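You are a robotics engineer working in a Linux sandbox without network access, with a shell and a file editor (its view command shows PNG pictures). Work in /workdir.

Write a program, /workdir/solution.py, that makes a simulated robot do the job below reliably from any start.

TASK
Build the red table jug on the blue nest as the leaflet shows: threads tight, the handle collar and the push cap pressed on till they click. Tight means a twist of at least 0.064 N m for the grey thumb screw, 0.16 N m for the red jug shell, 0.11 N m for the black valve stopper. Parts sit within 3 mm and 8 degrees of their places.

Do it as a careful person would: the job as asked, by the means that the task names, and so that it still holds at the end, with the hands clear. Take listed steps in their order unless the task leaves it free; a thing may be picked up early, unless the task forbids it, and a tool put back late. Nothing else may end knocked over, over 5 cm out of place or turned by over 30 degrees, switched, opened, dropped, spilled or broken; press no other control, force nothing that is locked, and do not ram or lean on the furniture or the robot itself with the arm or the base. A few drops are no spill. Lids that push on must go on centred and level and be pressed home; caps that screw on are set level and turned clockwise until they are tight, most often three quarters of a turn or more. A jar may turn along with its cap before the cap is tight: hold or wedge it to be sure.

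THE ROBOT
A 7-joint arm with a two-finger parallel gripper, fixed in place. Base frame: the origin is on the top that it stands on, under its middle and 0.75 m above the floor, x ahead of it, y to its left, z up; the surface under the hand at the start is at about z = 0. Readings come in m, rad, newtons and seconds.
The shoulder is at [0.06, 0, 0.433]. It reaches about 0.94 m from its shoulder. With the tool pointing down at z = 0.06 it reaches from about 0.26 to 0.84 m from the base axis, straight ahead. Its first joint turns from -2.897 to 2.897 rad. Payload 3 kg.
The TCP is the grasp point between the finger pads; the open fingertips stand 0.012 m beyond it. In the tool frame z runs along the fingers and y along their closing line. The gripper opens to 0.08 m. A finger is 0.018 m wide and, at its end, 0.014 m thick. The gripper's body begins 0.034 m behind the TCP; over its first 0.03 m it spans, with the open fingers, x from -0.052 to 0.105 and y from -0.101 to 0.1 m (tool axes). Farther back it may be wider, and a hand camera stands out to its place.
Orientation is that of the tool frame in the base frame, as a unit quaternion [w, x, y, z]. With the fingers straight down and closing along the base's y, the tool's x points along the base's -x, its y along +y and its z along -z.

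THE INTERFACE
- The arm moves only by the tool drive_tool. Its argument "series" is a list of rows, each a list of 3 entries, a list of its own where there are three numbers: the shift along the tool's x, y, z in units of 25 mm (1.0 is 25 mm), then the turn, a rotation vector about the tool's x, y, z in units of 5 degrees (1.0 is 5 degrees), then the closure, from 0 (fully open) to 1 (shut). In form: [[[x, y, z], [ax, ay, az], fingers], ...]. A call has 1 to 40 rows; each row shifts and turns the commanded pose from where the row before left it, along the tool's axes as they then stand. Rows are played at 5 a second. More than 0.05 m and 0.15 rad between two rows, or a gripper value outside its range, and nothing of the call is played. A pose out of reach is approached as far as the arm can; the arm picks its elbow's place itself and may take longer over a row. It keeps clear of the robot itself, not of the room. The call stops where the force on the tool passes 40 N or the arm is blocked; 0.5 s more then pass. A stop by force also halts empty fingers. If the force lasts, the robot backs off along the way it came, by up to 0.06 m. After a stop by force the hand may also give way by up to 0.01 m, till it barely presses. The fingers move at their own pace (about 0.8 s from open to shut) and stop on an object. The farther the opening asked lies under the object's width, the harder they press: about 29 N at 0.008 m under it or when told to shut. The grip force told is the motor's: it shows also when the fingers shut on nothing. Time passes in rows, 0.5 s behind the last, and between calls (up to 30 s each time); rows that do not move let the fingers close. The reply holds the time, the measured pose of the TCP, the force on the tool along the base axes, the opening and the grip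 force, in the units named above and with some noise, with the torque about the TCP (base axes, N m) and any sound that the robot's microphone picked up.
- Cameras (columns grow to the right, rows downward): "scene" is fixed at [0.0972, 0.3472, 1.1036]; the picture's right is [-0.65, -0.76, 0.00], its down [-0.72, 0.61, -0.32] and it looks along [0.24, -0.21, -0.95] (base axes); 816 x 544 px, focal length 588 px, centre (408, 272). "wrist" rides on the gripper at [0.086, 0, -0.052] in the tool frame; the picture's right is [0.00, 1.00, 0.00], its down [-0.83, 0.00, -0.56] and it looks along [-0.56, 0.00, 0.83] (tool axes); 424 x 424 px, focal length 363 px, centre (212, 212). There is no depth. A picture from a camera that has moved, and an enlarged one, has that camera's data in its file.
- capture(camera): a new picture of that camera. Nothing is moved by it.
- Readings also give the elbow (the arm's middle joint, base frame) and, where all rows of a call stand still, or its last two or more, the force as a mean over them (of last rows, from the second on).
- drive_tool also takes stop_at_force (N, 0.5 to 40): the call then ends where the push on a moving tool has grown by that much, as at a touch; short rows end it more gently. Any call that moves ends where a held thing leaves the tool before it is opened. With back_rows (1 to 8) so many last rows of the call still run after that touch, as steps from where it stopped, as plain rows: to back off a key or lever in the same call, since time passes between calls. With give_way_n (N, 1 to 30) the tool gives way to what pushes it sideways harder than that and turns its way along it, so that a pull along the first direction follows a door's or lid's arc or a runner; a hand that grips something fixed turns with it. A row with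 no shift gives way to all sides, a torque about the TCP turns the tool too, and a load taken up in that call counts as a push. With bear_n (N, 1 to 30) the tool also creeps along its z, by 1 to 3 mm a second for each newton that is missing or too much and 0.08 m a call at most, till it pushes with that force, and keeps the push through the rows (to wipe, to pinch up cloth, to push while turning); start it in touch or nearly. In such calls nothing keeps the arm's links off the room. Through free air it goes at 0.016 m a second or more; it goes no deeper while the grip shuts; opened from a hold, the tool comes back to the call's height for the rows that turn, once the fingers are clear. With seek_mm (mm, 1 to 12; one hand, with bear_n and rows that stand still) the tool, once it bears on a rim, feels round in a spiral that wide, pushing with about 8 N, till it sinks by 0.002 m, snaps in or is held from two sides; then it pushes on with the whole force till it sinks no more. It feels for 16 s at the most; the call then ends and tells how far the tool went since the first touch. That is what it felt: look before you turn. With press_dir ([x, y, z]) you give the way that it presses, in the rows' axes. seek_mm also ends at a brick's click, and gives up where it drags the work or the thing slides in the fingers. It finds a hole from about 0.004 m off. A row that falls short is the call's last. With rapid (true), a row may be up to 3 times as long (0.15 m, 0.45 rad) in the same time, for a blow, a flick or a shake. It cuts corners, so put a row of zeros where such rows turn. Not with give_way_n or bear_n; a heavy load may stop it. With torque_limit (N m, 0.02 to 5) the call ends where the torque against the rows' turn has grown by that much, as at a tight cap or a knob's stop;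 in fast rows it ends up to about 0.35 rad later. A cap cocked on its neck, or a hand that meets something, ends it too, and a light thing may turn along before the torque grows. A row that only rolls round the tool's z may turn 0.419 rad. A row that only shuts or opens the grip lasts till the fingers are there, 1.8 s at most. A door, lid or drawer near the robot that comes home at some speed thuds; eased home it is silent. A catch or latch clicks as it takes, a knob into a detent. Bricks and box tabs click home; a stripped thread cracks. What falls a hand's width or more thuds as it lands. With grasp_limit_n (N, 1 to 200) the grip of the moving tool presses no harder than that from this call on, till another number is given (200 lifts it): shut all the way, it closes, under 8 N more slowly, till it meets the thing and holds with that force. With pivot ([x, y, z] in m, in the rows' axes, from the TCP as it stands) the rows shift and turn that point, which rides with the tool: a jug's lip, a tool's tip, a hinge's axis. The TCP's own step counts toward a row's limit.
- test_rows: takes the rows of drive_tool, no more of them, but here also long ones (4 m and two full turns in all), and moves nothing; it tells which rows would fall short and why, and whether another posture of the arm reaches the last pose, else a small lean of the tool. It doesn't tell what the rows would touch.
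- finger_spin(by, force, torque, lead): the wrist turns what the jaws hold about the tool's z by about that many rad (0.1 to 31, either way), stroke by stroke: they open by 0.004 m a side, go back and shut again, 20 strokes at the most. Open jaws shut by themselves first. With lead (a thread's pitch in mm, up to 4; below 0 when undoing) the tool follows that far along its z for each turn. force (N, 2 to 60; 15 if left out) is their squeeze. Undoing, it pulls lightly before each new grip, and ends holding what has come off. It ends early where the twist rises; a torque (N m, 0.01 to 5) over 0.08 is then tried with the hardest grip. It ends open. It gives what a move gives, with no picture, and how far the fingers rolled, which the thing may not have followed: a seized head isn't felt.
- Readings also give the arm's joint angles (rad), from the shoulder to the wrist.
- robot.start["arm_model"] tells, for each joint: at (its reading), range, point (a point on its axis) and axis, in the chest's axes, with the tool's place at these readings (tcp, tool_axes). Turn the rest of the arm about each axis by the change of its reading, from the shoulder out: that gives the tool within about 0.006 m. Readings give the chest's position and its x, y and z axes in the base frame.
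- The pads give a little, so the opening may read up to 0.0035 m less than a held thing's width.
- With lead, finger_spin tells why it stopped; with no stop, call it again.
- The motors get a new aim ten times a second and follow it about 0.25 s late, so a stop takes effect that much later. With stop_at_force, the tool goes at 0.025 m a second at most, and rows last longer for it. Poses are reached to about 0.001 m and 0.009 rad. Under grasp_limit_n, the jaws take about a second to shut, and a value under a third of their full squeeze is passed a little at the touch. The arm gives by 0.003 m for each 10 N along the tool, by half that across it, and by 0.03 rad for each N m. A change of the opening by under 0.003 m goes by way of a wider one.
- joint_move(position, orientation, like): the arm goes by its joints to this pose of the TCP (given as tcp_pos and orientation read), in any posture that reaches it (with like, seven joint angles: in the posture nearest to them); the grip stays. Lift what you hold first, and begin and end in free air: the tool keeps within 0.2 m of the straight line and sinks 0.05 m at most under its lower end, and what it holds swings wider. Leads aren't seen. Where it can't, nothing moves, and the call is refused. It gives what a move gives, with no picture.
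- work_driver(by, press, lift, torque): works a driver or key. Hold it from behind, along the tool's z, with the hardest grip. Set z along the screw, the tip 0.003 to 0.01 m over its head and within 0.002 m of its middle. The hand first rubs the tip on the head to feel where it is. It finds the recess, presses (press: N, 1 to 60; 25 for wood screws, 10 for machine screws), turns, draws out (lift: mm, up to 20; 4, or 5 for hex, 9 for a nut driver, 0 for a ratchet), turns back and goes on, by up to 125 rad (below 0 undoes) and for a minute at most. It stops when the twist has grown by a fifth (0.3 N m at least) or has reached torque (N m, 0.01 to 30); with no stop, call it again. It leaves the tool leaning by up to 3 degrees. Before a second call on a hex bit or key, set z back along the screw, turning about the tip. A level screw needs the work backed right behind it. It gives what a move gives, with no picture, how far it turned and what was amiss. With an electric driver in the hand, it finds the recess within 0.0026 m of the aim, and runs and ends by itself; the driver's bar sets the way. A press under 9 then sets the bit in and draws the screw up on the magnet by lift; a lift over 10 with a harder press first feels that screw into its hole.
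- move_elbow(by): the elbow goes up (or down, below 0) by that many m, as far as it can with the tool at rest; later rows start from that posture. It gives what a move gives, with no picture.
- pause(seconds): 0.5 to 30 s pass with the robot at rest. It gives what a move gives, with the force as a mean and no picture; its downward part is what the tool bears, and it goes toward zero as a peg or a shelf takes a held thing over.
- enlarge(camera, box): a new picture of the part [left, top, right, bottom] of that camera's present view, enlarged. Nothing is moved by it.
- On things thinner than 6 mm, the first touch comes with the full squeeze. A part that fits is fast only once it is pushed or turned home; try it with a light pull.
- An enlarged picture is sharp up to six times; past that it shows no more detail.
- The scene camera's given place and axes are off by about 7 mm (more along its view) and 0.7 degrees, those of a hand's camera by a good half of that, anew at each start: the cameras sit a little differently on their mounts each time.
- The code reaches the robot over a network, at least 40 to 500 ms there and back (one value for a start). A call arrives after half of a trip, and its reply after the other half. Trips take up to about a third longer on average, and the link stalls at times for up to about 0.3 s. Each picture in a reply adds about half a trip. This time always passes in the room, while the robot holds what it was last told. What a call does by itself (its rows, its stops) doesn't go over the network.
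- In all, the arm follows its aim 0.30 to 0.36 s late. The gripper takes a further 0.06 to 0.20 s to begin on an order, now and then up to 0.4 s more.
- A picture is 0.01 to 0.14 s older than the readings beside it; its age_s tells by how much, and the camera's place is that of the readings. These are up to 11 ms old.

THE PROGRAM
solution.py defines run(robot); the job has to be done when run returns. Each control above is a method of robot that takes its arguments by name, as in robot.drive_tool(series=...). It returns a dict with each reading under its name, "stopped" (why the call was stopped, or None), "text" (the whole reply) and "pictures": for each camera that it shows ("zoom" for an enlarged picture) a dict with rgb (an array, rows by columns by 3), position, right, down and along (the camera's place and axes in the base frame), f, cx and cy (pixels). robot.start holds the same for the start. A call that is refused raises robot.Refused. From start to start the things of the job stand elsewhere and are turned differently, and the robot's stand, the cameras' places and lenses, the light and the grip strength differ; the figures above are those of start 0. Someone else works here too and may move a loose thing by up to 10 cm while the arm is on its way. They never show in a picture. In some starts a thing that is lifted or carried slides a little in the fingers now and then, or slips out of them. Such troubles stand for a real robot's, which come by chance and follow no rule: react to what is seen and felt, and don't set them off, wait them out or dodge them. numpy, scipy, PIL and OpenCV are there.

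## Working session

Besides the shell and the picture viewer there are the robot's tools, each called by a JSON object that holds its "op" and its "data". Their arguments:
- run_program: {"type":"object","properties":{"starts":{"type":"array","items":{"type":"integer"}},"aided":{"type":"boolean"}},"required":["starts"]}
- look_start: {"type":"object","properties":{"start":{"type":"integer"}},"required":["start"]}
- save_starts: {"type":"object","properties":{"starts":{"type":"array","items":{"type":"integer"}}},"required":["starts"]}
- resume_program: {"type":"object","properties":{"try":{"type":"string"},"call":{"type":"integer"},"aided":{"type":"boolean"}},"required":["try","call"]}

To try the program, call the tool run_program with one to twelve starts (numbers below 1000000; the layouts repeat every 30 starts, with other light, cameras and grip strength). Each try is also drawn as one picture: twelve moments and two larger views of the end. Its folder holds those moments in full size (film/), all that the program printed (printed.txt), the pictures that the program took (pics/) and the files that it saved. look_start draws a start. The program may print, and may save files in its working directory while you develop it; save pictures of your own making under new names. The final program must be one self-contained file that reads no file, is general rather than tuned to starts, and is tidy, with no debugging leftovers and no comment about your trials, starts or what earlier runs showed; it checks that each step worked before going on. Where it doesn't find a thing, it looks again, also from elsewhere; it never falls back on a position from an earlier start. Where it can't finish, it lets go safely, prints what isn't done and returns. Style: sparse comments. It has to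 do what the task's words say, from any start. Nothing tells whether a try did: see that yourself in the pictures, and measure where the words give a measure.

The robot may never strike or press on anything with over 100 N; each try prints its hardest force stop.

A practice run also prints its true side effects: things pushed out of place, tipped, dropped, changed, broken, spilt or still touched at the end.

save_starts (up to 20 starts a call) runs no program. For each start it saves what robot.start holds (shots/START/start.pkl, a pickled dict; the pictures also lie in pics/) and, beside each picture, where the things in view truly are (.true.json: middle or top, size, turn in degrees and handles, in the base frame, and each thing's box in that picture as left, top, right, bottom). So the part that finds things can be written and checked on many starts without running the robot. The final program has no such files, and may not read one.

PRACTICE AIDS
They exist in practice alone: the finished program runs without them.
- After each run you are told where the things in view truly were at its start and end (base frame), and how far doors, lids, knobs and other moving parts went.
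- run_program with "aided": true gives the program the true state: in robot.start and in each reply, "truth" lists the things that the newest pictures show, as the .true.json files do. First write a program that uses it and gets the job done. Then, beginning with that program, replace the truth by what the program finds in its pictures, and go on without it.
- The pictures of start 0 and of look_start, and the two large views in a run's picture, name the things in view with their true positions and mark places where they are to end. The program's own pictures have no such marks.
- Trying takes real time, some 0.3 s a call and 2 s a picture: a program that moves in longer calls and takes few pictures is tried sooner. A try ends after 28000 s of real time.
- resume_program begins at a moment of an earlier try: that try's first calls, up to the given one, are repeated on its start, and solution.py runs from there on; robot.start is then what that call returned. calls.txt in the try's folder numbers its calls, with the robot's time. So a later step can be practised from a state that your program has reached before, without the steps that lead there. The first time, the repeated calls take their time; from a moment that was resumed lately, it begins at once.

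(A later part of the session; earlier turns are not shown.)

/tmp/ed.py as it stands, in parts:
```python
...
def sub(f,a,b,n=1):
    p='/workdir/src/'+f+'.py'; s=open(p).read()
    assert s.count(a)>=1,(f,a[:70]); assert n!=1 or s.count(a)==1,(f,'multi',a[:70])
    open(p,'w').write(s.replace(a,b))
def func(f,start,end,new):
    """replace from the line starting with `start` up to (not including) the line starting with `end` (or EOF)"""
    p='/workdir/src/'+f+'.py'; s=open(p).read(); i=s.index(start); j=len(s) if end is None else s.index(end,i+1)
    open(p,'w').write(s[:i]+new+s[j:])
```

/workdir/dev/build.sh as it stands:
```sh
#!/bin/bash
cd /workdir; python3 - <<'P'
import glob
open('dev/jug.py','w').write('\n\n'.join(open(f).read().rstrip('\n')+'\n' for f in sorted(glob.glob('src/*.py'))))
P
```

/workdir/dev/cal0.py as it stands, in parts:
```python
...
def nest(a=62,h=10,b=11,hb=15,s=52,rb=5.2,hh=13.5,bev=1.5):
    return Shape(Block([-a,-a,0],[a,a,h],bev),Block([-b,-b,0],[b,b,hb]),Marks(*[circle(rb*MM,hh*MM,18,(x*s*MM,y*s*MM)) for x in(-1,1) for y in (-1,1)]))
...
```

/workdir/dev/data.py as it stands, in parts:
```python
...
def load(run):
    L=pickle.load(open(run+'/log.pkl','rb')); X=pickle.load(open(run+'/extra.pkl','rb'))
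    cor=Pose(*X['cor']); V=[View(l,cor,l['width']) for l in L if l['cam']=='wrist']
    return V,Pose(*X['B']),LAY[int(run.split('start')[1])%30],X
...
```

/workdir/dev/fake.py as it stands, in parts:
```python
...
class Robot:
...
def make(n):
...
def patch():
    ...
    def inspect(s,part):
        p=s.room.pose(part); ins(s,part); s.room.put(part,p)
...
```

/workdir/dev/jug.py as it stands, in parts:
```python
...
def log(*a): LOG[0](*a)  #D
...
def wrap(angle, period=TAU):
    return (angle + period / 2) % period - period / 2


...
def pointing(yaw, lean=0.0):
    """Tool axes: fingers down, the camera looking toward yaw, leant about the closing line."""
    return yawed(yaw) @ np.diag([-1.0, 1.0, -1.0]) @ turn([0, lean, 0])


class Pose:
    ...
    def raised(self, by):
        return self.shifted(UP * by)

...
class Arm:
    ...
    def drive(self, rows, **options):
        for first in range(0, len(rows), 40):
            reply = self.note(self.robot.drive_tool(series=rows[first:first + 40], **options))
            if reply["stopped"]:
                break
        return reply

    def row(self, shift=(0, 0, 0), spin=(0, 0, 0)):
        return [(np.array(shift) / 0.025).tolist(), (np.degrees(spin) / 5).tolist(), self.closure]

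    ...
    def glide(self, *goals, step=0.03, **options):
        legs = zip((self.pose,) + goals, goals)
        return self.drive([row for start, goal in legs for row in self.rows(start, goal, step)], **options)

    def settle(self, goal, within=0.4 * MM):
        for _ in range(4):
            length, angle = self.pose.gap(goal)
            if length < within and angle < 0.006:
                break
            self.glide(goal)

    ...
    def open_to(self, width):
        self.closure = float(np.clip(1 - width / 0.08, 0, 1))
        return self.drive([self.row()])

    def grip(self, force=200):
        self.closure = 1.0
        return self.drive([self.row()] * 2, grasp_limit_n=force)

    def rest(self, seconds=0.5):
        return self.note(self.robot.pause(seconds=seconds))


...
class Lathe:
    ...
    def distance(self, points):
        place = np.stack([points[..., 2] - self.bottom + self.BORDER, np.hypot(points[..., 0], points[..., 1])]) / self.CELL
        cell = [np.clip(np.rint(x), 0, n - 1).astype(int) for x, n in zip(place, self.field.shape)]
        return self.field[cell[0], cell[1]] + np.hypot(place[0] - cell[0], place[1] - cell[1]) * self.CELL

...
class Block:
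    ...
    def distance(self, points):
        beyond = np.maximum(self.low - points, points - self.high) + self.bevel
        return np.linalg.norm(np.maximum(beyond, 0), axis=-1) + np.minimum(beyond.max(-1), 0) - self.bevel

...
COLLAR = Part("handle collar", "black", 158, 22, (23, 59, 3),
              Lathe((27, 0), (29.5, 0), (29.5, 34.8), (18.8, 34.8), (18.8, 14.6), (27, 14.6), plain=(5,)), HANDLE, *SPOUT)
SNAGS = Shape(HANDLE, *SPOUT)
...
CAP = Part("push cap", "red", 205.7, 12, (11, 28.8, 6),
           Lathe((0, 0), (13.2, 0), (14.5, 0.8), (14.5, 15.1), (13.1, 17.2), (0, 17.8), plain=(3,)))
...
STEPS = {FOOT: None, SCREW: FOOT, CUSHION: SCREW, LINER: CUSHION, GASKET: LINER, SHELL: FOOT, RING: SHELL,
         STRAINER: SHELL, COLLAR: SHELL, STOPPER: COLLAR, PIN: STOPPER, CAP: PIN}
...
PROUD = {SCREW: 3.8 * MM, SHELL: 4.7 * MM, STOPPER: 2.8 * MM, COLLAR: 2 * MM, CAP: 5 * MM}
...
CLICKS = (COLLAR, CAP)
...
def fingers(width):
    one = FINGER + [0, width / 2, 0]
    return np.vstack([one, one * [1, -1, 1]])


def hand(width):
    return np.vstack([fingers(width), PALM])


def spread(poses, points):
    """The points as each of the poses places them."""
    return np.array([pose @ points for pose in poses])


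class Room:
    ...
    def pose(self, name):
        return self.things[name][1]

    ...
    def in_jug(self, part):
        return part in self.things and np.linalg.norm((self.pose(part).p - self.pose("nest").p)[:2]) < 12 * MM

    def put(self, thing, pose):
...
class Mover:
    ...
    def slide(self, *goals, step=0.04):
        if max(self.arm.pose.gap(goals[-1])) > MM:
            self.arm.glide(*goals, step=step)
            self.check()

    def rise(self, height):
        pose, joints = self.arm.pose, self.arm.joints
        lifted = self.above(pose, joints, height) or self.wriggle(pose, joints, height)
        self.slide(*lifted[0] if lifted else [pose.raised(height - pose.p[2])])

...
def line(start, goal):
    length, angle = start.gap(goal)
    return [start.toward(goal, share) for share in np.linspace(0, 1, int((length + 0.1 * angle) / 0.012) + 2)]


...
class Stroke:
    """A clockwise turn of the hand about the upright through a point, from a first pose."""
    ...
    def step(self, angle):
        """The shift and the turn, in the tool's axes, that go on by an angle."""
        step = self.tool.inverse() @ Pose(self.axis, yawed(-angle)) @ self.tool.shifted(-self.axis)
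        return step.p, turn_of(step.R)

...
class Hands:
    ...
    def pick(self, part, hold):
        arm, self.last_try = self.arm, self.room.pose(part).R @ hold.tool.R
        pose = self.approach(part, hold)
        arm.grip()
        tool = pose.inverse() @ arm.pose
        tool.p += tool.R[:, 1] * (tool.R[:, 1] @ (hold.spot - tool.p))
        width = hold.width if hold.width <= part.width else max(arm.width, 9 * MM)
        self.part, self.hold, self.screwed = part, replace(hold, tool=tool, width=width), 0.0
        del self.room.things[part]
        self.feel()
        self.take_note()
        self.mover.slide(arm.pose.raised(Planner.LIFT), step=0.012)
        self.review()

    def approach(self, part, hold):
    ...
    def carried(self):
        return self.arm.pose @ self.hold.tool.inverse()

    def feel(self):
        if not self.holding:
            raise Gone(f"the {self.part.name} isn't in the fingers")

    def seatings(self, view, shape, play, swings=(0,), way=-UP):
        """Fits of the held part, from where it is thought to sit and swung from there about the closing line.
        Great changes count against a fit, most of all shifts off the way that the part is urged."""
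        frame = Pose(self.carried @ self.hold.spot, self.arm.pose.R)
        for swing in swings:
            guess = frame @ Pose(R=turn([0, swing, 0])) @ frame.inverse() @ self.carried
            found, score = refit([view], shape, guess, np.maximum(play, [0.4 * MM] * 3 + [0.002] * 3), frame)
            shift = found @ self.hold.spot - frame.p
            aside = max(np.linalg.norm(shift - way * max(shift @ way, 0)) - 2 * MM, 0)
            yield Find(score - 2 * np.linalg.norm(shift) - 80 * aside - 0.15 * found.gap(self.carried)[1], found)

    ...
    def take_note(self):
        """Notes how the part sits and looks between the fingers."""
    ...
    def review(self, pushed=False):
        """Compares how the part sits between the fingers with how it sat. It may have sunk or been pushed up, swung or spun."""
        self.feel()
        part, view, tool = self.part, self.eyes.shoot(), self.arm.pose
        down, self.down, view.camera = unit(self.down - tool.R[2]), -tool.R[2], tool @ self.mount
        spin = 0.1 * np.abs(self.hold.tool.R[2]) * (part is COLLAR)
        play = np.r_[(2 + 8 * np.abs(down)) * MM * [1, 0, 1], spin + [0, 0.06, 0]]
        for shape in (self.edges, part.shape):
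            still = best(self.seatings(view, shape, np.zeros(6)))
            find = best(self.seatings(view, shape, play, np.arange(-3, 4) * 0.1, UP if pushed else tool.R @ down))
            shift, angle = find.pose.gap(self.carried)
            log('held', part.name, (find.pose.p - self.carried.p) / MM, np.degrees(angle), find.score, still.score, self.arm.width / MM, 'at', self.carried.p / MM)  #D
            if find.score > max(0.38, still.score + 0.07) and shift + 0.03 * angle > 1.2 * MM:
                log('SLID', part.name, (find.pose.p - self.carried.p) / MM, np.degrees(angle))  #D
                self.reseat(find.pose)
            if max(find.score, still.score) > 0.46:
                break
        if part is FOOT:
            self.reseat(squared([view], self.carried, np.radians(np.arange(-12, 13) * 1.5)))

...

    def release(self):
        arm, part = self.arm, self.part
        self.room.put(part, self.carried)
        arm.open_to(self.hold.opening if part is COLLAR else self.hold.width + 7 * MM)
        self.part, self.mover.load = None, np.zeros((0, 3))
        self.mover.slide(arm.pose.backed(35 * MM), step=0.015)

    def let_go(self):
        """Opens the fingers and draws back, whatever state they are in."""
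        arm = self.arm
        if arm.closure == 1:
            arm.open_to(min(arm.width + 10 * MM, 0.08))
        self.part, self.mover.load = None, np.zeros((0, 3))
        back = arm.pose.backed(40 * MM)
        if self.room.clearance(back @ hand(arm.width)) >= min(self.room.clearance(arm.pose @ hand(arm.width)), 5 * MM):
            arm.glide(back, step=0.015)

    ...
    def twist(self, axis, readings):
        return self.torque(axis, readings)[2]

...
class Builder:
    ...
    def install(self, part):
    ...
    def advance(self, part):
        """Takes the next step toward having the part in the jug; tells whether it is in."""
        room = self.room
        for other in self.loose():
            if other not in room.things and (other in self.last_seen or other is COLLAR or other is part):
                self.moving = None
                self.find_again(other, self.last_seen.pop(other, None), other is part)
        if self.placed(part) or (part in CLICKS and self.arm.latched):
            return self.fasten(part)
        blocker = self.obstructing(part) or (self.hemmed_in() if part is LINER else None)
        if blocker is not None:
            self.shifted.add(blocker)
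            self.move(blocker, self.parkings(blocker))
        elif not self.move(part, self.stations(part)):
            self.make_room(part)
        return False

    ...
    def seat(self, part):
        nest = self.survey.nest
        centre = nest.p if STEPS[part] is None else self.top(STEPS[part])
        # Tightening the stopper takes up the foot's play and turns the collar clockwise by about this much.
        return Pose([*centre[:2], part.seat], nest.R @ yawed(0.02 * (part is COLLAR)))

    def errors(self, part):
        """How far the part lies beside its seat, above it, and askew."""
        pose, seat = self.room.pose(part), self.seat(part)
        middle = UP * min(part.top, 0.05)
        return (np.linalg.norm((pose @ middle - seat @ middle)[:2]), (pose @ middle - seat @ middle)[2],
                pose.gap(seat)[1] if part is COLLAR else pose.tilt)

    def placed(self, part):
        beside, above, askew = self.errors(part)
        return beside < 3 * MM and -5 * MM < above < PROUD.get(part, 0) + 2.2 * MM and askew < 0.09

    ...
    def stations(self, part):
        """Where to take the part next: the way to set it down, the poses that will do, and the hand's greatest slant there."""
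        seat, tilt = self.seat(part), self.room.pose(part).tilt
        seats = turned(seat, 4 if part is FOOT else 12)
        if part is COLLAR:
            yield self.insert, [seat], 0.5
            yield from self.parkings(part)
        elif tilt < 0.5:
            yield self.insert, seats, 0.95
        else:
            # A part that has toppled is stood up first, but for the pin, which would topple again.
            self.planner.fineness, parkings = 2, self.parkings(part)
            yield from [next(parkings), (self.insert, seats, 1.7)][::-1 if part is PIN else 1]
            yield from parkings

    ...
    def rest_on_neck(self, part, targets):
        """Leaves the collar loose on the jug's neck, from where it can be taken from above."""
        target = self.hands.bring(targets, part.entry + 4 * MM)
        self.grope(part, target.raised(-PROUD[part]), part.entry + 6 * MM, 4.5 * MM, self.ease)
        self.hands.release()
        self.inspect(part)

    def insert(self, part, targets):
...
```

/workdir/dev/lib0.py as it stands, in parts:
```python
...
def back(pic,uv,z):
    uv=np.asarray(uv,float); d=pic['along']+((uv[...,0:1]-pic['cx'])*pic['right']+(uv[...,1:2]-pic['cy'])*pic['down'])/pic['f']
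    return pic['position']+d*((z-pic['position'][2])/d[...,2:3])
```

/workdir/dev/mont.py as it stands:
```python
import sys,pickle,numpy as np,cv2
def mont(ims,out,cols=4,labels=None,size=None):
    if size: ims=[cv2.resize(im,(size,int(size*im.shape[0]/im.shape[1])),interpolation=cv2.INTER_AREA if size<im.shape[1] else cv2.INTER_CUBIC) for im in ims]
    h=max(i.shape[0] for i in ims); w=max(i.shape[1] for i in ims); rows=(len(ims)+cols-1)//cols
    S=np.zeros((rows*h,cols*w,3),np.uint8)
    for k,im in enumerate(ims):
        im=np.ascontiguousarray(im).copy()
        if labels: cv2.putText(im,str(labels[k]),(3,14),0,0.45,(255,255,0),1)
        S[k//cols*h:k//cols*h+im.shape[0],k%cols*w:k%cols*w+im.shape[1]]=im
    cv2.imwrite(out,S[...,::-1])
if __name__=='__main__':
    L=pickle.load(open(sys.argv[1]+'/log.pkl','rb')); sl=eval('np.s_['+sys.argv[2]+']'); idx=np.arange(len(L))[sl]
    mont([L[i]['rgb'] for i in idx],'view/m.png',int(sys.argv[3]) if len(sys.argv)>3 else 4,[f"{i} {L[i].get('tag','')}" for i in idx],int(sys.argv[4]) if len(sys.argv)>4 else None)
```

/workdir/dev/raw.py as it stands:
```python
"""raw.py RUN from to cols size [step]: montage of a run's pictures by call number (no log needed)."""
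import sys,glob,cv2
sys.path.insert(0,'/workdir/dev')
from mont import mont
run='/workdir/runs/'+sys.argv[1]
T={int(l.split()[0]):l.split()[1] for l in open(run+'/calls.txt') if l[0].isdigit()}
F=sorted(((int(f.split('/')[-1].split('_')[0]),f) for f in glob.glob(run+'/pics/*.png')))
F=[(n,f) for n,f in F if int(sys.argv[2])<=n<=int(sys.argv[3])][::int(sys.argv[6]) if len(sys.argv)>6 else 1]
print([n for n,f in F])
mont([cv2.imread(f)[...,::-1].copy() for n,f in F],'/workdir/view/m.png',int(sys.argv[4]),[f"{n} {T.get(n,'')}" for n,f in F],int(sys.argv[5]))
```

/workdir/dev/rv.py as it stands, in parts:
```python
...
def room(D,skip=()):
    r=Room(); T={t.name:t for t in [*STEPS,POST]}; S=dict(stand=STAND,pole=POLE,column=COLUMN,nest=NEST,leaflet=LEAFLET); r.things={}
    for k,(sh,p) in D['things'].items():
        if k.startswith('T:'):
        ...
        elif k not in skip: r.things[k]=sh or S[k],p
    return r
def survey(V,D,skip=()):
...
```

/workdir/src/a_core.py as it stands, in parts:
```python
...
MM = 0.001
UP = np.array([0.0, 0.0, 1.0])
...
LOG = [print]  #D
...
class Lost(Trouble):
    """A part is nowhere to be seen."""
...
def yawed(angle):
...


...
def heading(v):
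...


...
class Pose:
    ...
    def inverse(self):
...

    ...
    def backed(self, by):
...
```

```bash
cd /workdir && cp dev/tidy_036.py solution.py && cat src/e_plan.py
```

```text
# ---------------------------------------------------------------- room and paths

def crust(low, high, spacing=15):
    """Points on the faces of a box."""
    axes = [np.linspace(a, b, int(np.ceil((b - a) / spacing)) + 1) for a, b in zip(low, high)]
    points = np.stack(np.meshgrid(*axes), -1).reshape(-1, 3)
    return points[((points == low) | (points == high)).any(1)] * MM


PALM = np.vstack([crust((-22, -103, -50), (22, 103, -37), 11), crust((-22, -103, -115), (22, 103, -60), 22),
                  crust((-53, -17, -88), (-29, 17, -48)),
                  crust((76, -14, -88), (111, 14, -52)), crust((28, -10, -108), (90, 10, -88)),
                  crust((-45, -45, -160), (45, 45, -115), 30), crust((-20, -92, -160), (20, -45, -120), 25)])
FINGER = np.vstack([crust((-9, 0, -9), (9, 14.5, 12), 7), crust((-10, 2, -22), (10, 20, -14), 10),
                    crust((-10, 2, -37), (10, 26, -30), 12)])
FAR = 40 * MM
LIFTS = ((0, 0), (-0.025, 0), (0, 0.25), (0.04, 0), (-0.05, 0), (0, 0.5), (0.04, 0.3), (-0.1, 0), (0.08, 0.1), (0.05, 0.6),
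         (-0.16, 0), (0.12, 0.4))


def fingers(width):
    one = FINGER + [0, width / 2, 0]
    return np.vstack([one, one * [1, -1, 1]])


def hand(width):
    return np.vstack([fingers(width), PALM])


def spread(poses, points):
    """The points as each of the poses places them."""
    return np.array([pose @ points for pose in poses])


class Room:
    """Where things are, as far as known."""

    def __init__(self):
        self.forget()

    def forget(self):
        self.things = {"stand": (STAND, Pose()), "pole": (POLE, Pose()), "column": (COLUMN, Pose())}
        self.floor = 0.0

    def pose(self, name):
        return self.things[name][1]

    def near(self, point, *skip):
        """The things that may hide something at this point."""
        return [(shape, pose) for thing, (shape, pose) in self.things.items()
                if isinstance(thing, Thing) and thing not in skip and np.linalg.norm(pose @ shape.middle - point) < shape.span + 0.1]

    def in_jug(self, part):
        return part in self.things and np.linalg.norm((self.pose(part).p - self.pose("nest").p)[:2]) < 12 * MM

    def put(self, thing, pose):
        if thing is RING and pose.tilt > TAU / 4:
            pose = pose @ Pose(UP * thing.top, turn([np.pi, 0, 0]))
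        if thing.shape.round and pose.tilt > 0.5:
            pose = Pose(pose.p, yawed(heading(pose.R[:, 2])) @ turn([0, pose.tilt, 0]))
        if pose.tilt < 0.06 and abs(pose.p[2]) < 2.5 * MM:
            pose = Pose(pose @ (UP * thing.mark) * [1, 1, 0], yawed(heading(pose.R[:, 0])))
        self.things[thing] = thing.shape, pose

    def distance(self, points, skip=(), far=FAR):
        flat = np.ascontiguousarray(points.reshape(-1, 3).T)
        nearest, low, high = np.full(flat.shape[1], far), flat.min(1), flat.max(1)
        for name, (shape, pose) in self.things.items():
            middle, half = pose @ shape.middle, np.abs(pose.R) @ (shape.high - shape.middle) + far
            if name not in skip and (middle + half > low).all() and (middle - half < high).all():
                local = pose.R.T @ (flat - middle[:, None])
                close = (np.abs(local) < (shape.high - shape.middle + far)[:, None]).all(0)
                if close.any():
                    nearest[close] = np.minimum(nearest[close], shape.distance(local.T[close] + shape.middle))
        return nearest.reshape(points.shape[:-1])

    def clearance(self, points, skip=()):
        return np.minimum(self.distance(points, skip), points[..., 2] - self.floor).min(-1)


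class Mover:
    """Moves the hand, with what it holds, through the room."""

    def __init__(self, arm, room):
        self.arm, self.room, self.kinematics = arm, room, arm.kinematics
        self.load = np.zeros((0, 3))

    def outline(self):
        return np.vstack([hand(self.arm.width), self.load])

    def forearm_clearance(self, joints):
        _, points, axes = self.kinematics.forward(joints)
        elbow, wrist, _, flange = points[3:]
        bulge = wrist + 0.08 * axes[5]
        points = np.vstack([np.linspace(elbow, wrist, 7), np.linspace(wrist - 0.24 * axes[4], bulge, 6),
                            np.linspace(bulge, wrist, 3), np.linspace(wrist, flange - 0.107 * axes[6], 3)])
        return min(self.room.distance(points, ("column",), 0.12).min(), points[:, 2].min()) - 0.07

    def posture(self, goal):
        joints = self.kinematics.solve(goal, self.arm.joints, 0.02)
        return joints if joints is not None and self.forearm_clearance(joints) > 0 else None

    def onward(self, goal, joints, most=1.3):
        """Joint angles for the goal in the same kind of posture as those given, or None."""
        found = self.kinematics.solve(goal, joints, 3)
        return found if found is not None and np.abs(found - joints).max() < most else None

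    def above(self, pose, joints, height, room=0.0):
        """The way up to a height, shifted or leant as far as the arm and the room asked for need, and the joint angles there; or None."""
        if height <= pose.p[2]:
            return [pose], joints
        outward, outline = spoke(heading(pose.p - self.kinematics.shoulder)), self.outline()
        least = min(self.room.clearance(pose @ outline) - 1.5 * MM, 5 * MM)
        for shift, lean in LIFTS:
            lifted = Pose(pose.p + UP * (height - pose.p[2]) + shift * outward, turn(lean * np.cross(UP, outward)) @ pose.R)
            way = line(pose, lifted)
            if all(self.kinematics.roomy(step, 0.05) for step in way[1:]):
                clearance = self.room.clearance(spread(way, outline))
                found = self.onward(lifted, joints) if clearance.min() > least and clearance[-1] > room else None
                if found is not None:
                    return [pose, lifted], found
        return None

    def wriggle(self, pose, joints, height, room=0.0):
        """The same for a winding way round whatever hangs over the hand."""
        outline = self.outline()
        least = min(self.room.clearance(pose @ outline) - 1.5 * MM, 4 * MM)
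        waiting, seen, order = [(0.0, 0, [pose], joints)], set(), itertools.count(1)
        while waiting and len(seen) < 500:
            _, _, way, joints = heapq.heappop(waiting)
            here = way[-1]
            cell = tuple(np.rint(np.r_[here.p / 0.015, turn_of(pose.R.T @ here.R) / 0.12]))
            if cell in seen:
                continue
            seen.add(cell)
            clearance = self.room.clearance(spread(line(way[max(len(way) - 2, 0)], here), outline))
            joints = self.onward(here, joints, 0.45) if len(way) > 1 and clearance.min() > least else joints
            if clearance.min() <= least or joints is None or (len(way) > 1 and self.forearm_clearance(joints) < 0):
                continue
            if here.p[2] >= height and clearance[-1] > room:
                return way, joints
            steps = [here.backed(0.025), here.raised(0.03)] + [here.shifted(0.02 * spoke(angle)) for angle in np.arange(6) * TAU / 6]
            steps += [Pose(here.p, turn(0.17 * axis) @ here.R) for axis in np.r_[np.eye(3), -np.eye(3)]]
            for step in steps:
                cost = 0.004 * len(way) - min(step.p[2], height) - 0.06 * step.tilt - 0.8 * min(clearance[-1], 0.02)
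                heapq.heappush(waiting, (cost, next(order), way + [step], joints))
        return None

    def sweep(self, start, goal):
        """Poses and joint angles on the way by the joints."""
        joints = np.linspace(start, goal, int((np.abs(goal - start) * [1, 1, 1, 1, 0.5, 0.5, 0.3]).max() / 0.03) + 2)
        return [self.kinematics.forward(q)[0] for q in joints], joints

    def route(self, goal, joints, margin, thorough):
        """The ways up to both ends of the swing that leads to the goal: low with a load, else over the heads of the parts."""
        start, outline = self.arm.pose, self.outline()
        cruise = 0.19 if not len(self.load) and np.linalg.norm((goal.p - start.p)[:2]) > 0.1 else 0
        heights = np.r_[0, np.arange(min(start.p[2], goal.p[2]) + 0.025, 0.62, 0.03)]
        heights = sorted(heights, key=lambda height: max(height, min(start.p[2], goal.p[2])) < cruise)
        options = [(self.above, height, room) for room in (0.0, margin) for height in heights]
        options += [(self.wriggle, height, margin) for height in (0.2, 0.3, 0.4, 0.5) if thorough]
        best = -0.6 * margin, None
        for lift, height, room in options:
            if best[0] >= 0 or (best[1] and lift == self.wriggle):
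                break
            first = lift(start, self.arm.joints, height, room)
            last = first and lift(goal, joints, height, room)
            if last is None:
                continue
            poses, angles = self.sweep(first[1], last[1])
            slack = self.room.clearance(spread(poses, outline)).min() - margin
            if slack > best[0]:
                slack = min(slack, *(self.forearm_clearance(q) + 2 * MM for q in angles[::3]))
            if slack > min(best[0] + MM, 0):
                best = slack, (first, last)
        if best[1] is None:
            log('DUMP', 'route', goal, joints)  #D
            raise NoWay("no free way")
        if max(len(best[1][0][0]), len(best[1][1][0])) > 2: log('wriggle', len(best[1][0][0]), len(best[1][1][0]), best[0] / MM)  #D
        return best[1]

    def swing(self, goal, joints):
        """Goes by the joints, in pieces that each stay near their chord."""
        poses, angles = self.sweep(self.arm.joints, joints)
        points, first, most = np.array([pose.p for pose in poses]), 0, len(poses)
        poses[-1] = goal
        while first < len(poses) - 1:
            last = min(first + most, len(poses) - 1)
            while last > first + 1:
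                piece = points[first:last + 1]
                stray = np.linalg.norm(piece - np.linspace(piece[0], piece[-1], len(piece)), axis=1).max()
                if stray < 0.14 and piece[:, 2].min() > min(piece[0, 2], piece[-1, 2]) - 0.03:
                    break
                last = (first + 2 * last) // 3
            try:
                self.arm.jump(poses[last], angles[last])
            except self.arm.robot.Refused as refusal:
                most = (last - first + 1) // 2
                if most < 4:
                    raise NoWay(str(refusal)) from None
                continue
            self.check()
            first = last

    def check(self):
        if self.arm.reply["stopped"]:
            raise Trouble("stopped on the way: " + self.arm.reply["stopped"])

    def slide(self, *goals, step=0.04):
        if max(self.arm.pose.gap(goals[-1])) > MM:
            self.arm.glide(*goals, step=step)
            self.check()

    def rise(self, height):
        pose, joints = self.arm.pose, self.arm.joints
        lifted = self.above(pose, joints, height) or self.wriggle(pose, joints, height)
        self.slide(*lifted[0] if lifted else [pose.raised(height - pose.p[2])])

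    def travel(self, goal, joints=None, thorough=True):
        joints = self.posture(goal) if joints is None else joints
        if joints is None:
            raise NoWay("out of reach")
        (up, _), (down, joints) = self.route(goal, joints, 16 * MM, thorough)
        self.slide(*up[1:] or up)
        self.swing(down[-1], joints)
        self.slide(*down[::-1])
        if self.arm.pose.gap(goal)[0] > 8 * MM:
            raise NoWay("the arm fell short")


def line(start, goal):
    length, angle = start.gap(goal)
    return [start.toward(goal, share) for share in np.linspace(0, 1, int((length + 0.1 * angle) / 0.012) + 2)]
```

```bash
cd /workdir && ls runs/037_start216/pics | grep png; python3 - <<'E'
import cv2,sys,glob
sys.path.insert(0,'dev')
from mont import mont
F=sorted(glob.glob('runs/037_start216/pics/*wrist.png'))[-3:]
mont([cv2.imread(f)[...,::-1].copy() for f in F],'view/m.png',3,[f[-13:-10] for f in F],424)
E
```

```text
828_wrist.png
829_scene.png
831_wrist.png
832_scene.png
834_wrist.png
835_scene.png
```

View /workdir/view/m.png

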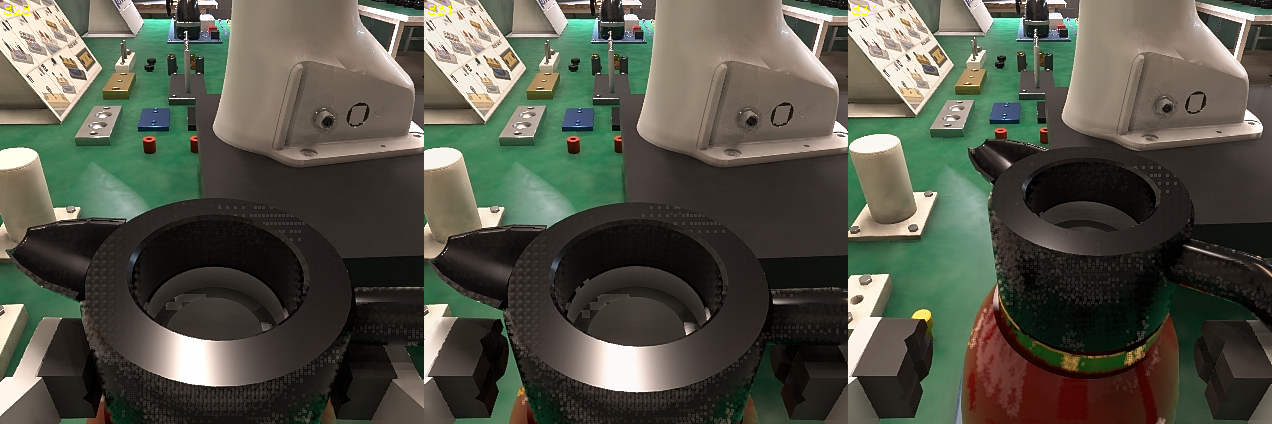

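```bash
cd /workdir
cat dev/fake.py; ls dev/*.pkl; ls runs | tr '\n' ' ' | cut -c1-1500; ls runs/033_start181 runs/025_start62
```

```text
"""Kinematic harness: the real planning code on a fake arm with perfect sight."""
import sys,pickle,glob,time,os; sys.path.insert(0,'/workdir/dev')
import numpy as np, jug
from jug import *
np.set_printoptions(precision=2,suppress=True,linewidth=200)
from spy import fmt
LAY=pickle.load(open('/workdir/dev/layouts.pkl','rb')); BY={p.name.split()[-1]:p for p in STEPS}
BENCH={}
class Robot:
    class Refused(Exception): pass
    def __init__(s,n):
        s.start=pickle.load(open(f'/workdir/shots/{n}/start.pkl','rb')); s.K=Kinematics(s.start); s.q=np.array(s.start['joint angles']); s.pose=s.K.forward(s.q)[0]; s.w=.08; s.notes=[]; s.b=None; s.calls=0
    def reply(s):
        s.calls+=1; x,y,z,w=Rotation.from_matrix(s.pose.R).as_quat()
        return {'tcp_pos':s.pose.p,'orientation':[w,x,y,z],'joint angles':s.q,'grip_width':s.w,'wrist_force':[0,0,0],'torque':[0,0,0],'stopped':None}
    def drive_tool(s,series,**k):
        for sh,ro,c in series:
            s.pose=s.pose@Pose(np.array(sh)*.025,turn(np.radians(np.array(ro)*5))); s.w=.08*(1-c) if c<1 else s.grip
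            if any(sh) or any(ro):
                o=s.K.postures(s.pose); o=o[((o>s.K.low)&(o<s.K.high)).all(1)]
                if not len(o) or np.abs(o-s.q).max(1).min()>.6: s.notes.append(f'unreachable {fmt(s.pose.p/MM)}'); continue
                s.q=o[np.argmin(((o-s.q)**2).sum(1)+.03*np.minimum(s.K.strain(o),3))]
        return s.reply()
    def joint_move(s,position,orientation,like):
        w,x,y,z=orientation; s.pose=Pose(position,Rotation.from_quat([x,y,z,w]).as_matrix()); s.q=np.array(like); return s.reply()
    def pause(s,seconds): return s.reply()
def dump(n):
    f=[f for f in sorted(glob.glob('/workdir/runs/*/dump_room*')) if int(f.split('start')[1].split('/')[0])%30==n%30]
    return pickle.load(open(f[-1],'rb')) if f else None
def load(b,D):
    T={t.name:t for t in [*STEPS,POST]}; S=dict(stand=STAND,pole=POLE,column=COLUMN,nest=NEST,leaflet=LEAFLET); b.room.things={}
    for k,(sh,p) in D['things'].items():
        if k.startswith('T:'): b.room.things[T[k[2:]]]=T[k[2:]].shape,p
        else: b.room.things[k]=sh or S[k],p
    b.survey.nest,b.survey.low,b.survey.high=D['nest'],D['low'],D['high']
def make(n):
    r=Robot(n); b=Builder(r); r.b=b; D=dump(n)
    if D:
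        load(b,D); b.room.things['tall']=pickle.load(open('/workdir/dev/tall.pkl','rb'))[n%30]
        for k,p in BY.items():
            if p not in b.room.things: b.room.things[p]=p.shape,Pose(np.array(LAY[n][k]['centre'])*[1,1,0]) if k!='collar' else b.room.pose(POST)@Pose([-.004,-.0015,.0814],yawed(np.pi))
        return b
    D=dump(0); load(b,D); L=LAY[n]; V=[View(r.start['pictures'][c]) for c in('scene','wrist')]
    yaw=np.radians(round(L['leaflet']['yaw']/45)*45) if 'leaflet' in L else np.radians(BENCH.get(n,-135)); nest=Pose(spot_nest(V)[0],yawed(yaw)); move=nest@D['nest'].inverse(); T=b.room.things
    for k in('nest','walls','clutter',POST): T[k]=T[k][0],move@T[k][1]
    T.pop('tall',None); b.survey.nest=nest; T['camera']=T['camera'][0],V[0].camera
    T['leaflet']=(LEAFLET,move@T['leaflet'][1]) if 'leaflet' not in L else (LEAFLET,Pose(np.array(L['leaflet']['centre'])*[1,1,0],yawed(np.radians(L['leaflet']['yaw'])))@Pose([0,-.096,0]))
    for k,p in BY.items():
        if k!='collar': T[p]=p.shape,Pose(np.array(L[k]['centre'])*[1,1,0],yawed(np.radians(L[k]['yaw'])))
    T[COLLAR]=COLLAR.shape,T[POST][1]@Pose([-.004,-.0015,.0814],yawed(np.pi))
    return b
def patch():
    Eyes.shoot=lambda s,*a:__import__("types").SimpleNamespace(camera=Pose()); jug.refit=lambda v,sh,pose,*a,**k:(pose,.6); jug.as_seen=lambda *a:None; jug.squared=lambda v,p,a:p
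    pick=Hands.pick
    def pick2(s,part,hold): s.arm.robot.grip=hold.width; pick(s,part,hold)
    Hands.pick=pick2
    def lower(s,height,step=0,force=0):
        p=s.part; c=s.carried; on=np.linalg.norm((c.p-s.room.pose('nest').p)[:2])<.01
        rest=p.seat+PROUD.get(p,0)*(p not in CLICKS) if on else c.p[2]-(c@p.shape.surface[0])[:,2].min()
        s.arm.glide(s.arm.pose.raised(max(height,rest)-c.p[2])); return True
    Hands.lower=lower
    def bear(s,force,rows=None,**k):
        if rows: s.arm.drive(rows); return {'stopped':'x'}
        if s.part in CLICKS: s.arm.sounds.append('snap')
    Hands.bear=bear; Hands.tighten=lambda *a:(True,False)
    screw=Hands.screw
    def screw2(s,part,stroke): s.arm.robot.grip=part.width; screw(s,part,stroke)
    Hands.screw=screw2
    class S:
        def __init__(s,*a): pass
        def match(s,p,*a): return Find(.5,p)
        def climb(s,f,*a): return f
    jug.Search=S; jug.confirm=lambda v,part,f,*a:Find(2,f.pose)
    ins=Builder.inspect
    def inspect(s,part):
        p=s.room.pose(part); ins(s,part); s.room.put(part,p)
    Builder.inspect=inspect
    def relocate(s,part,near): raise Lost('relocate '+part.name)
    Survey.relocate=relocate
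def go(n,verbose=False):
    b=make(n); ev=[]; t0=time.process_time()
    def say(*a):
        if verbose and a[0] not in('held','grip','sight','touch','inspect','DUMP','stroke','foot'): print(*map(fmt,a),flush=True)
        if a[0]=='move' and (a[2]!='insert' or max(a[4],a[5])>.3): ev.append(f"{a[1].split()[-1]}:{a[2][:4]}{a[4]:.1f}/{a[5]:.1f}")
        if a[0]=='wriggle': ev.append(f'wr{a[1]}/{a[2]}')
        if a[0]=='arc' and (a[1]<3 or a[2]>.1): ev.append(f'arc{a[1]:.1f}/{a[2]:.1f}')
        if a[0].startswith('TROUBLE'): ev.append('!'+str(a[-1]))
        if len(ev)>20 or time.process_time()-t0>300: raise Lost('too much')
    jug.LOG[0]=say; end='ok'
    try:
        b.mover.rise(.34); b.room.floor=.28; n0=b.survey.nest.p+.012*UP
        c=[len(b.eyes.orbit(n0,.46,np.linspace(-1.8,3.4,7),skip=('nest',))),len(b.survey.sweep(0))]; b.room.floor=.15
        c+=[len(b.eyes.orbit(n0,.25,np.array((-1.2,.9,3.0)),skip=('nest',))),len(b.survey.close_views(COLLAR,b.room.pose(COLLAR)))]; b.room.floor=0; ev.append(str(c).replace(' ','')+f'{time.process_time()-t0:.0f}s'); part=FOOT
        for part in STEPS: b.install(part); b.built.append(part)
        b.mover.rise(.36)
    except Trouble as e: end=f'FAIL {part.name}: {e}'
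    print(n,'D' if dump(n) else '',f'r{np.linalg.norm(b.survey.nest.p):.2f} {time.process_time()-t0:.0f}s',end,' '.join(ev)[:330],b.arm.robot.notes[:2] or'',flush=True); return b
if __name__=='__main__':
    patch()
    for n in sys.argv[1:]: go(int(n),len(sys.argv)==2)
dev/cal0.pkl
dev/cor0.pkl
dev/cor4.pkl
dev/layouts.pkl
dev/nests.pkl
003_start9 004_start9 005_start0 006_start0 007_start0 008_start4 009_start0 010_start0 011_start0 012_start0 013_start0 014_start0 015_start0 016_start0 017_start0 018_start0 019_start1 019_start11 019_start22 019_start23 019_start26 019_start28 019_start3 019_start5 019_start6 019_start7 019_start8 019_start9 020_start12 020_start2 021_start0 021_start11 022_start0 022_start1 022_start11 023_start0 023_start1 023_start11 023_start22 023_start3 023_start5 023_start6 023_start9 024_start0 024_start1 024_start11 024_start22 024_start3 024_start5 024_start6 024_start9 025_start62 025_start64 025_start67 025_start68 025_start70 025_start72 025_start73 025_start74 025_start75 025_start76 025_start77 026_start78 026_start79 026_start80 026_start81 026_start83 026_start84 026_start85 026_start86 026_start87 026_start88 026_start89 027_start120 027_start125 027_start127 027_start128 027_start130 027_start137 027_start138 027_start143 027_start146 027_start148 027_start149 029_start130 030_start130 031_start151 031_start152 031_start154 031_start156 031_start159 031_start162 031_start163 031_start165 031_start169 031_start172 031_start177 033_start181 033_start189 033_start191 033_start194 033_start196 033_start199 033_start200 033_start201 033_start204 033_start205 033_start207 035_start191 036_start210 036_start211 036_start212 036_start213 036_start214 036_start215 036_start216 036_start217 036_start218 036_start219 036_start220 037_start216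 
runs/025_start62:
calls.txt
dump_room_87.pkl
film.png
log.pkl
log.txt
printed.txt
solution.py

runs/033_start181:
calls.txt
dump_room_86.pkl
dump_step_129.pkl
dump_step_250.pkl
dump_step_284.pkl
dump_step_321.pkl
dump_step_353.pkl
dump_step_497.pkl
dump_step_528.pkl
dump_step_565.pkl
dump_step_648.pkl
dump_step_763.pkl
dump_step_802.pkl
dump_step_86.pkl
film.png
log.pkl
log.txt
printed.txt
solution.py
```

```bash
cd /workdir && sed -n '/^class Arm/,$p' src/a_core.py; sed -n '/^class Pose/,/^class Kin/p' src/a_core.py | grep -A3 "def toward\|def gap"; cat dev/ed.py
```

```text
class Arm:
    def __init__(self, robot):
        self.robot = robot
        self.kinematics = Kinematics(robot.start)
        self.bias = np.zeros(3)
        self.closure = 0.0
        self.sounds = []
        self.note(robot.start)

    def note(self, reply):
        w, x, y, z = reply["orientation"]
        self.reply = reply
        self.pose = Pose(np.array(reply["tcp_pos"]) - self.bias, Rotation.from_quat([x, y, z, w]).as_matrix())
        self.joints = np.array(reply["joint angles"])
        self.width = reply["grip_width"]
        self.force = np.array(reply.get("mean force", reply["wrist_force"]))
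        self.sounds += re.findall(r"\w+", str(reply.get("heard") or ""))
        return reply

    @property
    def latched(self):
        """Whether something has been heard to click on, and not to come off since."""
        return [sound for sound in ["pop", *self.sounds] if sound in ("snap", "click", "pop")][-1] != "pop"

    def drive(self, rows, **options):
        for first in range(0, len(rows), 40):
            reply = self.note(self.robot.drive_tool(series=rows[first:first + 40], **options))
            if reply["stopped"]:
                break
        return reply

    def row(self, shift=(0, 0, 0), spin=(0, 0, 0)):
        return [(np.array(shift) / 0.025).tolist(), (np.degrees(spin) / 5).tolist(), self.closure]

    def rows(self, start, goal, step):
        length, angle = start.gap(goal)
        count = max(1, int(np.ceil(max(length / step, angle / min(0.14, 6 * step)))))
        spin = turn_of(start.R.T @ goal.R) / count
        return [self.row(start.toward(goal, i / count).R.T @ (goal.p - start.p) / count, spin) for i in range(count)]

    def glide(self, *goals, step=0.03, **options):
        legs = zip((self.pose,) + goals, goals)
        return self.drive([row for start, goal in legs for row in self.rows(start, goal, step)], **options)

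    def settle(self, goal, within=0.4 * MM):
        for _ in range(4):
            length, angle = self.pose.gap(goal)
            if length < within and angle < 0.006:
                break
            self.glide(goal)

    def jump(self, goal, joints):
        x, y, z, w = Rotation.from_matrix(goal.R).as_quat().tolist()
        return self.note(self.robot.joint_move(position=(goal.p + self.bias).tolist(), orientation=[w, x, y, z],
                                               like=joints.tolist()))

    def open_to(self, width):
        self.closure = float(np.clip(1 - width / 0.08, 0, 1))
        return self.drive([self.row()])

    def grip(self, force=200):
        self.closure = 1.0
        return self.drive([self.row()] * 2, grasp_limit_n=force)

    def rest(self, seconds=0.5):
        return self.note(self.robot.pause(seconds=seconds))
    def toward(self, other, share):
        return Pose(self.p + share * (other.p - self.p), self.R @ turn(share * turn_of(self.R.T @ other.R)))

    def gap(self, other):
        return np.linalg.norm(self.p - other.p), np.linalg.norm(turn_of(self.R.T @ other.R))

    @property
import sys
def sub(f,a,b,n=1):
    p='/workdir/src/'+f+'.py'; s=open(p).read()
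    assert s.count(a)>=1,(f,a[:70]); assert n!=1 or s.count(a)==1,(f,'multi',a[:70])
    open(p,'w').write(s.replace(a,b))
def func(f,start,end,new):
    """replace from the line starting with `start` up to (not including) the line starting with `end` (or EOF)"""
    p='/workdir/src/'+f+'.py'; s=open(p).read(); i=s.index(start); j=len(s) if end is None else s.index(end,i+1)
    open(p,'w').write(s[:i]+new+s[j:])
```

```bash
cd /workdir && awk '$4=="capture"||$4=="enlarge"' runs/036_start214/calls.txt | awk '$1>850 && $1<1010' | tr '\n' ';'; grep -n "def pointing" -A6 src/a_core.py; cat dev/wrapper.py
```

```text
888 1214.1 s capture;917 1248.6 s capture;950 1292.7 s capture;953 1296.9 s capture;957 1307.8 s enlarge;959 1309.8 s enlarge;966 1317.4 s capture;968 1318.7 s capture;972 1325.7 s capture;987 1343.1 s enlarge;990 1347.1 s enlarge;68:def pointing(yaw, lean=0.0):
69-    """Tool axes: fingers down, the camera looking toward yaw, leant about the closing line."""
70-    return yawed(yaw) @ np.diag([-1.0, 1.0, -1.0]) @ turn([0, lean, 0])
71-
72-
73-class Pose:
74-    def __init__(self, p=(0, 0, 0), R=None):
import sys; sys.path.insert(0,'/workdir/dev')
import spy, jug
def run(robot): spy.go(robot,jug)
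```

```bash
cd /workdir && cat > solution.py <<'E'
import sys; sys.path.insert(0,'/workdir/dev')
import pickle, numpy as np
from jug import *
class R:
    def __init__(s,r):
        s.r=r; s.start=dict(pickle.load(open('/workdir/shots/4/start.pkl','rb')))
    def __getattr__(s,n): return getattr(s.r,n)
def run(robot):
    arm=Arm(R(robot)); arm.rest()
    def truth(tag):
        p=robot.capture(camera="wrist"); T={t['name'].split()[-1]:t for t in p['truth']}
        print(tag,[(k,t['centre'],t['yaw'],t['tilt']) for k,t in T.items() if k in('collar','shell','foot')]); return T
    T=truth('start'); c=np.array([.407,.117,.184]); yaw=np.radians(T['collar']['yaw'])
    arm.open_to(.075); tool=Pose(c,pointing(wrap(yaw-.8,np.pi)+.8))
    arm.glide(tool.raised(.08)); arm.glide(tool,stop_at_force=7); arm.settle(tool)
    zero=np.mean([arm.rest()['torque'][2] for _ in range(4)]); arm.grip(); print('w',arm.width)
    out=[]
    for i in range(30):
        arm.drive([arm.row(spin=(0,0,.02))]); out.append(round(np.mean([arm.rest()['torque'][2] for _ in range(2)])-zero,2))
        if arm.sounds: break
    print(list(map(float,out)),arm.sounds); truth('turned')
    arm.glide(arm.pose.raised(.01),step=.003,stop_at_force=4); print(arm.force); truth('lifted')
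    arm.glide(arm.pose.raised(-.008),step=.003,stop_at_force=4); arm.open_to(.075); arm.glide(arm.pose.raised(.06)); print(arm.sounds)
E
```

```text
(no output)
```

{"op": "resume_program", "data": {"try": "036_start214", "call": 953, "aided": true}}

```text
start 214: the program ran to its end; ended at 1350 s after 47 calls; force stops 0; side effects: none; picture: runs/038_start214/film.png
truly, at the start (base frame, m): black jug foot middle [0.428, 0.323, 0.013], turned -155.0 degrees; brown rubber cushion middle [0.523, 0.399, 0.01], turned 42.0 degrees; wide glass liner middle [0.568, 0.117, 0.056], turned 50.0 degrees; white neck gasket middle [0.359, 0.231, 0.006], turned -130.0 degrees; gold trim ring middle [0.284, 0.033, 0.005], turned -97.0 degrees; steel tea strainer middle [0.285, -0.104, 0.023], turned -11.0 degrees; yellow valve pin middle [0.483, 0.154, 0.015], turned -32.0 degrees; grey thumb screw middle [0.65, 0.383, 0.013], turned -40.0 degrees; red jug shell middle [0.706, 0.223, 0.072], turned 139.0 degrees; black handle collar middle [0.331, -0.297, 0.025], turned 79.0 degrees; black valve stopper middle [0.506, 0.009, 0.014], turned -173.0 degrees; red push cap middle [0.299, 0.204, 0.009], turned -57.0 degrees; jug leaflet middle [0.702, -0.063, 0.133], turned -137.0 degrees
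truly, at the end (base frame, m): black jug foot middle [0.407, 0.117, 0.025], turned -137.0 degrees; gold trim ring middle [0.407, 0.117, 0.154], turned -73.0 degrees; steel tea strainer middle [0.407, 0.117, 0.158], turned 14.0 degrees; yellow valve pin middle [0.483, 0.154, 0.015], turned -32.0 degrees; red jug shell middle [0.407, 0.117, 0.1], turned -66.0 degrees; black handle collar middle [0.396, 0.102, 0.14], turned 55.0 degrees; black valve stopper middle [0.506, 0.009, 0.014], turned -173.0 degrees; red push cap middle [0.299, 0.204, 0.009], turned -57.0 degrees; jug leaflet middle [0.702, -0.063, 0.133], turned -137.0 degrees
start [('foot', [0.407, 0.117, 0.025], -136.0, 0), ('shell', [0.407, 0.117, 0.1], -59.0, 0), ('collar', [0.399, 0.101, 0.139], 65.0, 0)]
w 0.0584
[0.06, 0.1, 0.31, 0.31, 0.32, 0.32, 0.32, 0.31, 0.01] ['pop']
turned [('foot', [0.407, 0.117, 0.025], -137.0, 0), ('shell', [0.407, 0.117, 0.1], -66.0, 0), ('collar', [0.397, 0.102, 0.141], 55.0, 1)]
[ 0.7  0.3 -0.7]
lifted [('foot', [0.407, 0.117, 0.025], -137.0, 0), ('shell', [0.407, 0.117, 0.1], -66.0, 0), ('collar', [0.396, 0.102, 0.15], 55.0, 1)]
['pop']
```

```bash
cd /workdir && cp solution.py dev/ex_unclip.py && cp dev/tidy_036.py solution.py
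```

```text
(no output)
```

```bash
cd /workdir && python3 - <<'E'
import sys; sys.path.insert(0,'dev')
from ed import *
sub('j_hands','''        self.feel()
        self.take_note()
''','''        self.feel()
        if part is COLLAR and arm.latched:
            self.unclip()
        self.take_note()
''')
sub('j_hands','''    @property
    def holding(self):''','''    def unclip(self):
        """Eases a collar that has clicked on askew off its catch; clockwise, so that the shell stays tight."""
        arm, stroke = self.arm, Stroke(self.carried.p, self.arm.pose, 0.6)
        for _ in range(30):
            arm.drive([arm.row(*stroke.step(stroke.angle / 30))])
            if self.twist(stroke.axis, 2) > 0.7 or not arm.latched:
                break
        if arm.latched:
            raise Lost("the handle collar has clicked on askew")

    @property
    def holding(self):''')
sub('j_hands','''swings=(0,), way=-UP):''','''swings=(0,), ways=(-UP,)):''')
sub('j_hands','''shifts off the way that the part is urged''','''shifts off the ways that the part is urged''')
sub('j_hands','''aside = max(np.linalg.norm(shift - way * max(shift @ way, 0)) - 2 * MM, 0)''','''aside = max(min(np.linalg.norm(shift - way * max(shift @ way, 0)) for way in ways) - 2 * MM, 0)''')
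sub('j_hands','''UP if pushed else tool.R @ down))''','''[tool.R @ down] + [UP] * pushed))''')
func('j_hands','    def release(self):','    def let_go','''    def release(self, rest=None):
        """Opens the fingers and draws back. rest: the pose that the part then sinks to, past the fingers."""
        arm, part = self.arm, self.part
        self.room.put(part, rest or self.carried)
        arm.open_to(self.hold.opening if part is COLLAR else self.hold.width + 7 * MM)
        self.part, self.mover.load = None, np.zeros((0, 3))
        self.mover.slide(*self.ducking(rest) if rest else [arm.pose.backed(35 * MM)], step=0.015)

    def ducking(self, collar):
        """A way back on which the fingers pass under the collar's handle and spout without dragging them along."""
        def clearance(way):
            points = spread(line(*way), hand(self.arm.width))
            return min(SNAGS.distance(collar.inverse() @ points).min(), self.room.clearance(points, (COLLAR,)).min() + 2 * MM, 6 * MM)

        lowered = [self.arm.pose.raised(-drop * MM) for drop in (0, 2, 4, 6, 8, 10)]
        return max(([low.backed(back), low.backed(40 * MM)] for low in lowered for back in (0, 4 * MM)), key=clearance)

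''')
sub('k_build','''        self.hands.release()
        self.inspect(part)
''','''        self.hands.release(target.raised(-MM))
        self.inspect(part)
''')
sub('k_build','''            yield self.insert, [seat], 0.5
''','''            yield self.insert, [seat], 0.5
            if self.room.in_jug(part) and abs(self.slew(part)) > 0.6:
                # Where the hand can't turn it round at once, it goes by stages.
                for share in (0.35, 0.5, 0.7):
                    yield self.rest_on_neck, [seat @ Pose(UP * PROUD[part], yawed(share * self.slew(part)))], 0.5
''')
sub('k_build','''    def placed(self, part):
        beside, above, askew = self.errors(part)
''','''    def slew(self, part):
        """How far the part is turned against its seat."""
        return heading(self.seat(part).R.T @ self.room.pose(part).R[:, 0])

    def placed(self, part):
        if part in CLICKS and self.arm.latched:
            return part is CAP or abs(self.slew(part)) < 0.1
        beside, above, askew = self.errors(part)
''')
sub('k_build','''        if self.placed(part) or (part in CLICKS and self.arm.latched):''','''        if self.placed(part):''')
s=open('dev/fake.py').read()
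s=s.replace("; b.room.things['tall']=pickle.load(open('/workdir/dev/tall.pkl','rb'))[n%30]","")
open('dev/fake.py','w').write(s)
E
grep -n "placed(" src/*.py; grep -n "__matmul__" -A6 src/a_core.py; bash dev/build.sh; cat > dev/slew.py <<'E'
"""collar loose on the neck at many yaws: can it be fitted?"""
from fake import *
patch()
for n in map(int,sys.argv[1:]):
    out=[]
    for yaw in np.radians([-165,-135,-100,100,137,165]):
        b=make(n); ev=[]; t0=time.process_time()
        def say(*a):
            if a[0]=='move': ev.append(f"{a[2][:1]}{a[4]:.1f}")
            if a[0].startswith('TROUBLE'): ev.append('!'+str(a[-1]))
            if len(ev)>6: raise Lost('too much')
        jug.LOG[0]=say
        for p in list(STEPS)[:8]: b.room.put(p,b.seat(p)); b.built.append(p)
        b.room.put(COLLAR,b.seat(COLLAR)@Pose(UP*MM,yawed(yaw))); b.mover.rise(.34)
        try: b.install(COLLAR)
        except Trouble as e: ev.append('FAIL')
        out.append(','.join(ev)+f'({time.process_time()-t0:.0f})')
    print(n,f'r{np.linalg.norm(b.survey.nest.p):.2f}',*out,flush=True)
E
cd dev; (OMP_NUM_THREADS=1 timeout 500 python3 slew.py 5 6 7 > /tmp/a.txt 2>&1 & OMP_NUM_THREADS=1 timeout 500 python3 slew.py 28 3 10 > /tmp/b.txt 2>&1; wait; cat /tmp/a.txt /tmp/b.txt)
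```

```text
src/k_build.py:61:        if self.placed(part):
src/k_build.py:123:    def placed(self, part):
78:    def __matmul__(self, other):
79-        if isinstance(other, Pose):
80-            return Pose(self.p + self.R @ other.p, self.R @ other.R)
81-        return np.asarray(other, float) @ self.R.T + self.p
82-
83-    def inverse(self):
84-        return Pose(-self.R.T @ self.p, self.R.T)
5 r0.34 r0.4,i0.4(4) r0.4,i0.4(2) i0.4(1) r0.4,i0.4(3) r0.4,i0.4(3) r0.4,i0.4(3)
6 r0.36 i0.0(4) i0.0(4) i0.0(4) i0.0(4) i0.0(4) i0.0(3)
7 r0.41 i0.0(1) i0.0(0) i0.0(1) i0.0(1) i0.0(1) i0.0(1)
28 r0.35 r0.4,i0.4(14) i0.4(3) i0.4(2) r0.4,i0.2(8) r0.4,i0.2(8) r0.4,i0.2(8)
3 r0.40 i0.0(2) i0.0(2) i0.0(2) i0.0(2) i0.0(2) i0.0(2)
10 r0.41 i0.0(2) i0.0(2) i0.0(2) i0.0(2) i0.0(3) i0.0(2)
```

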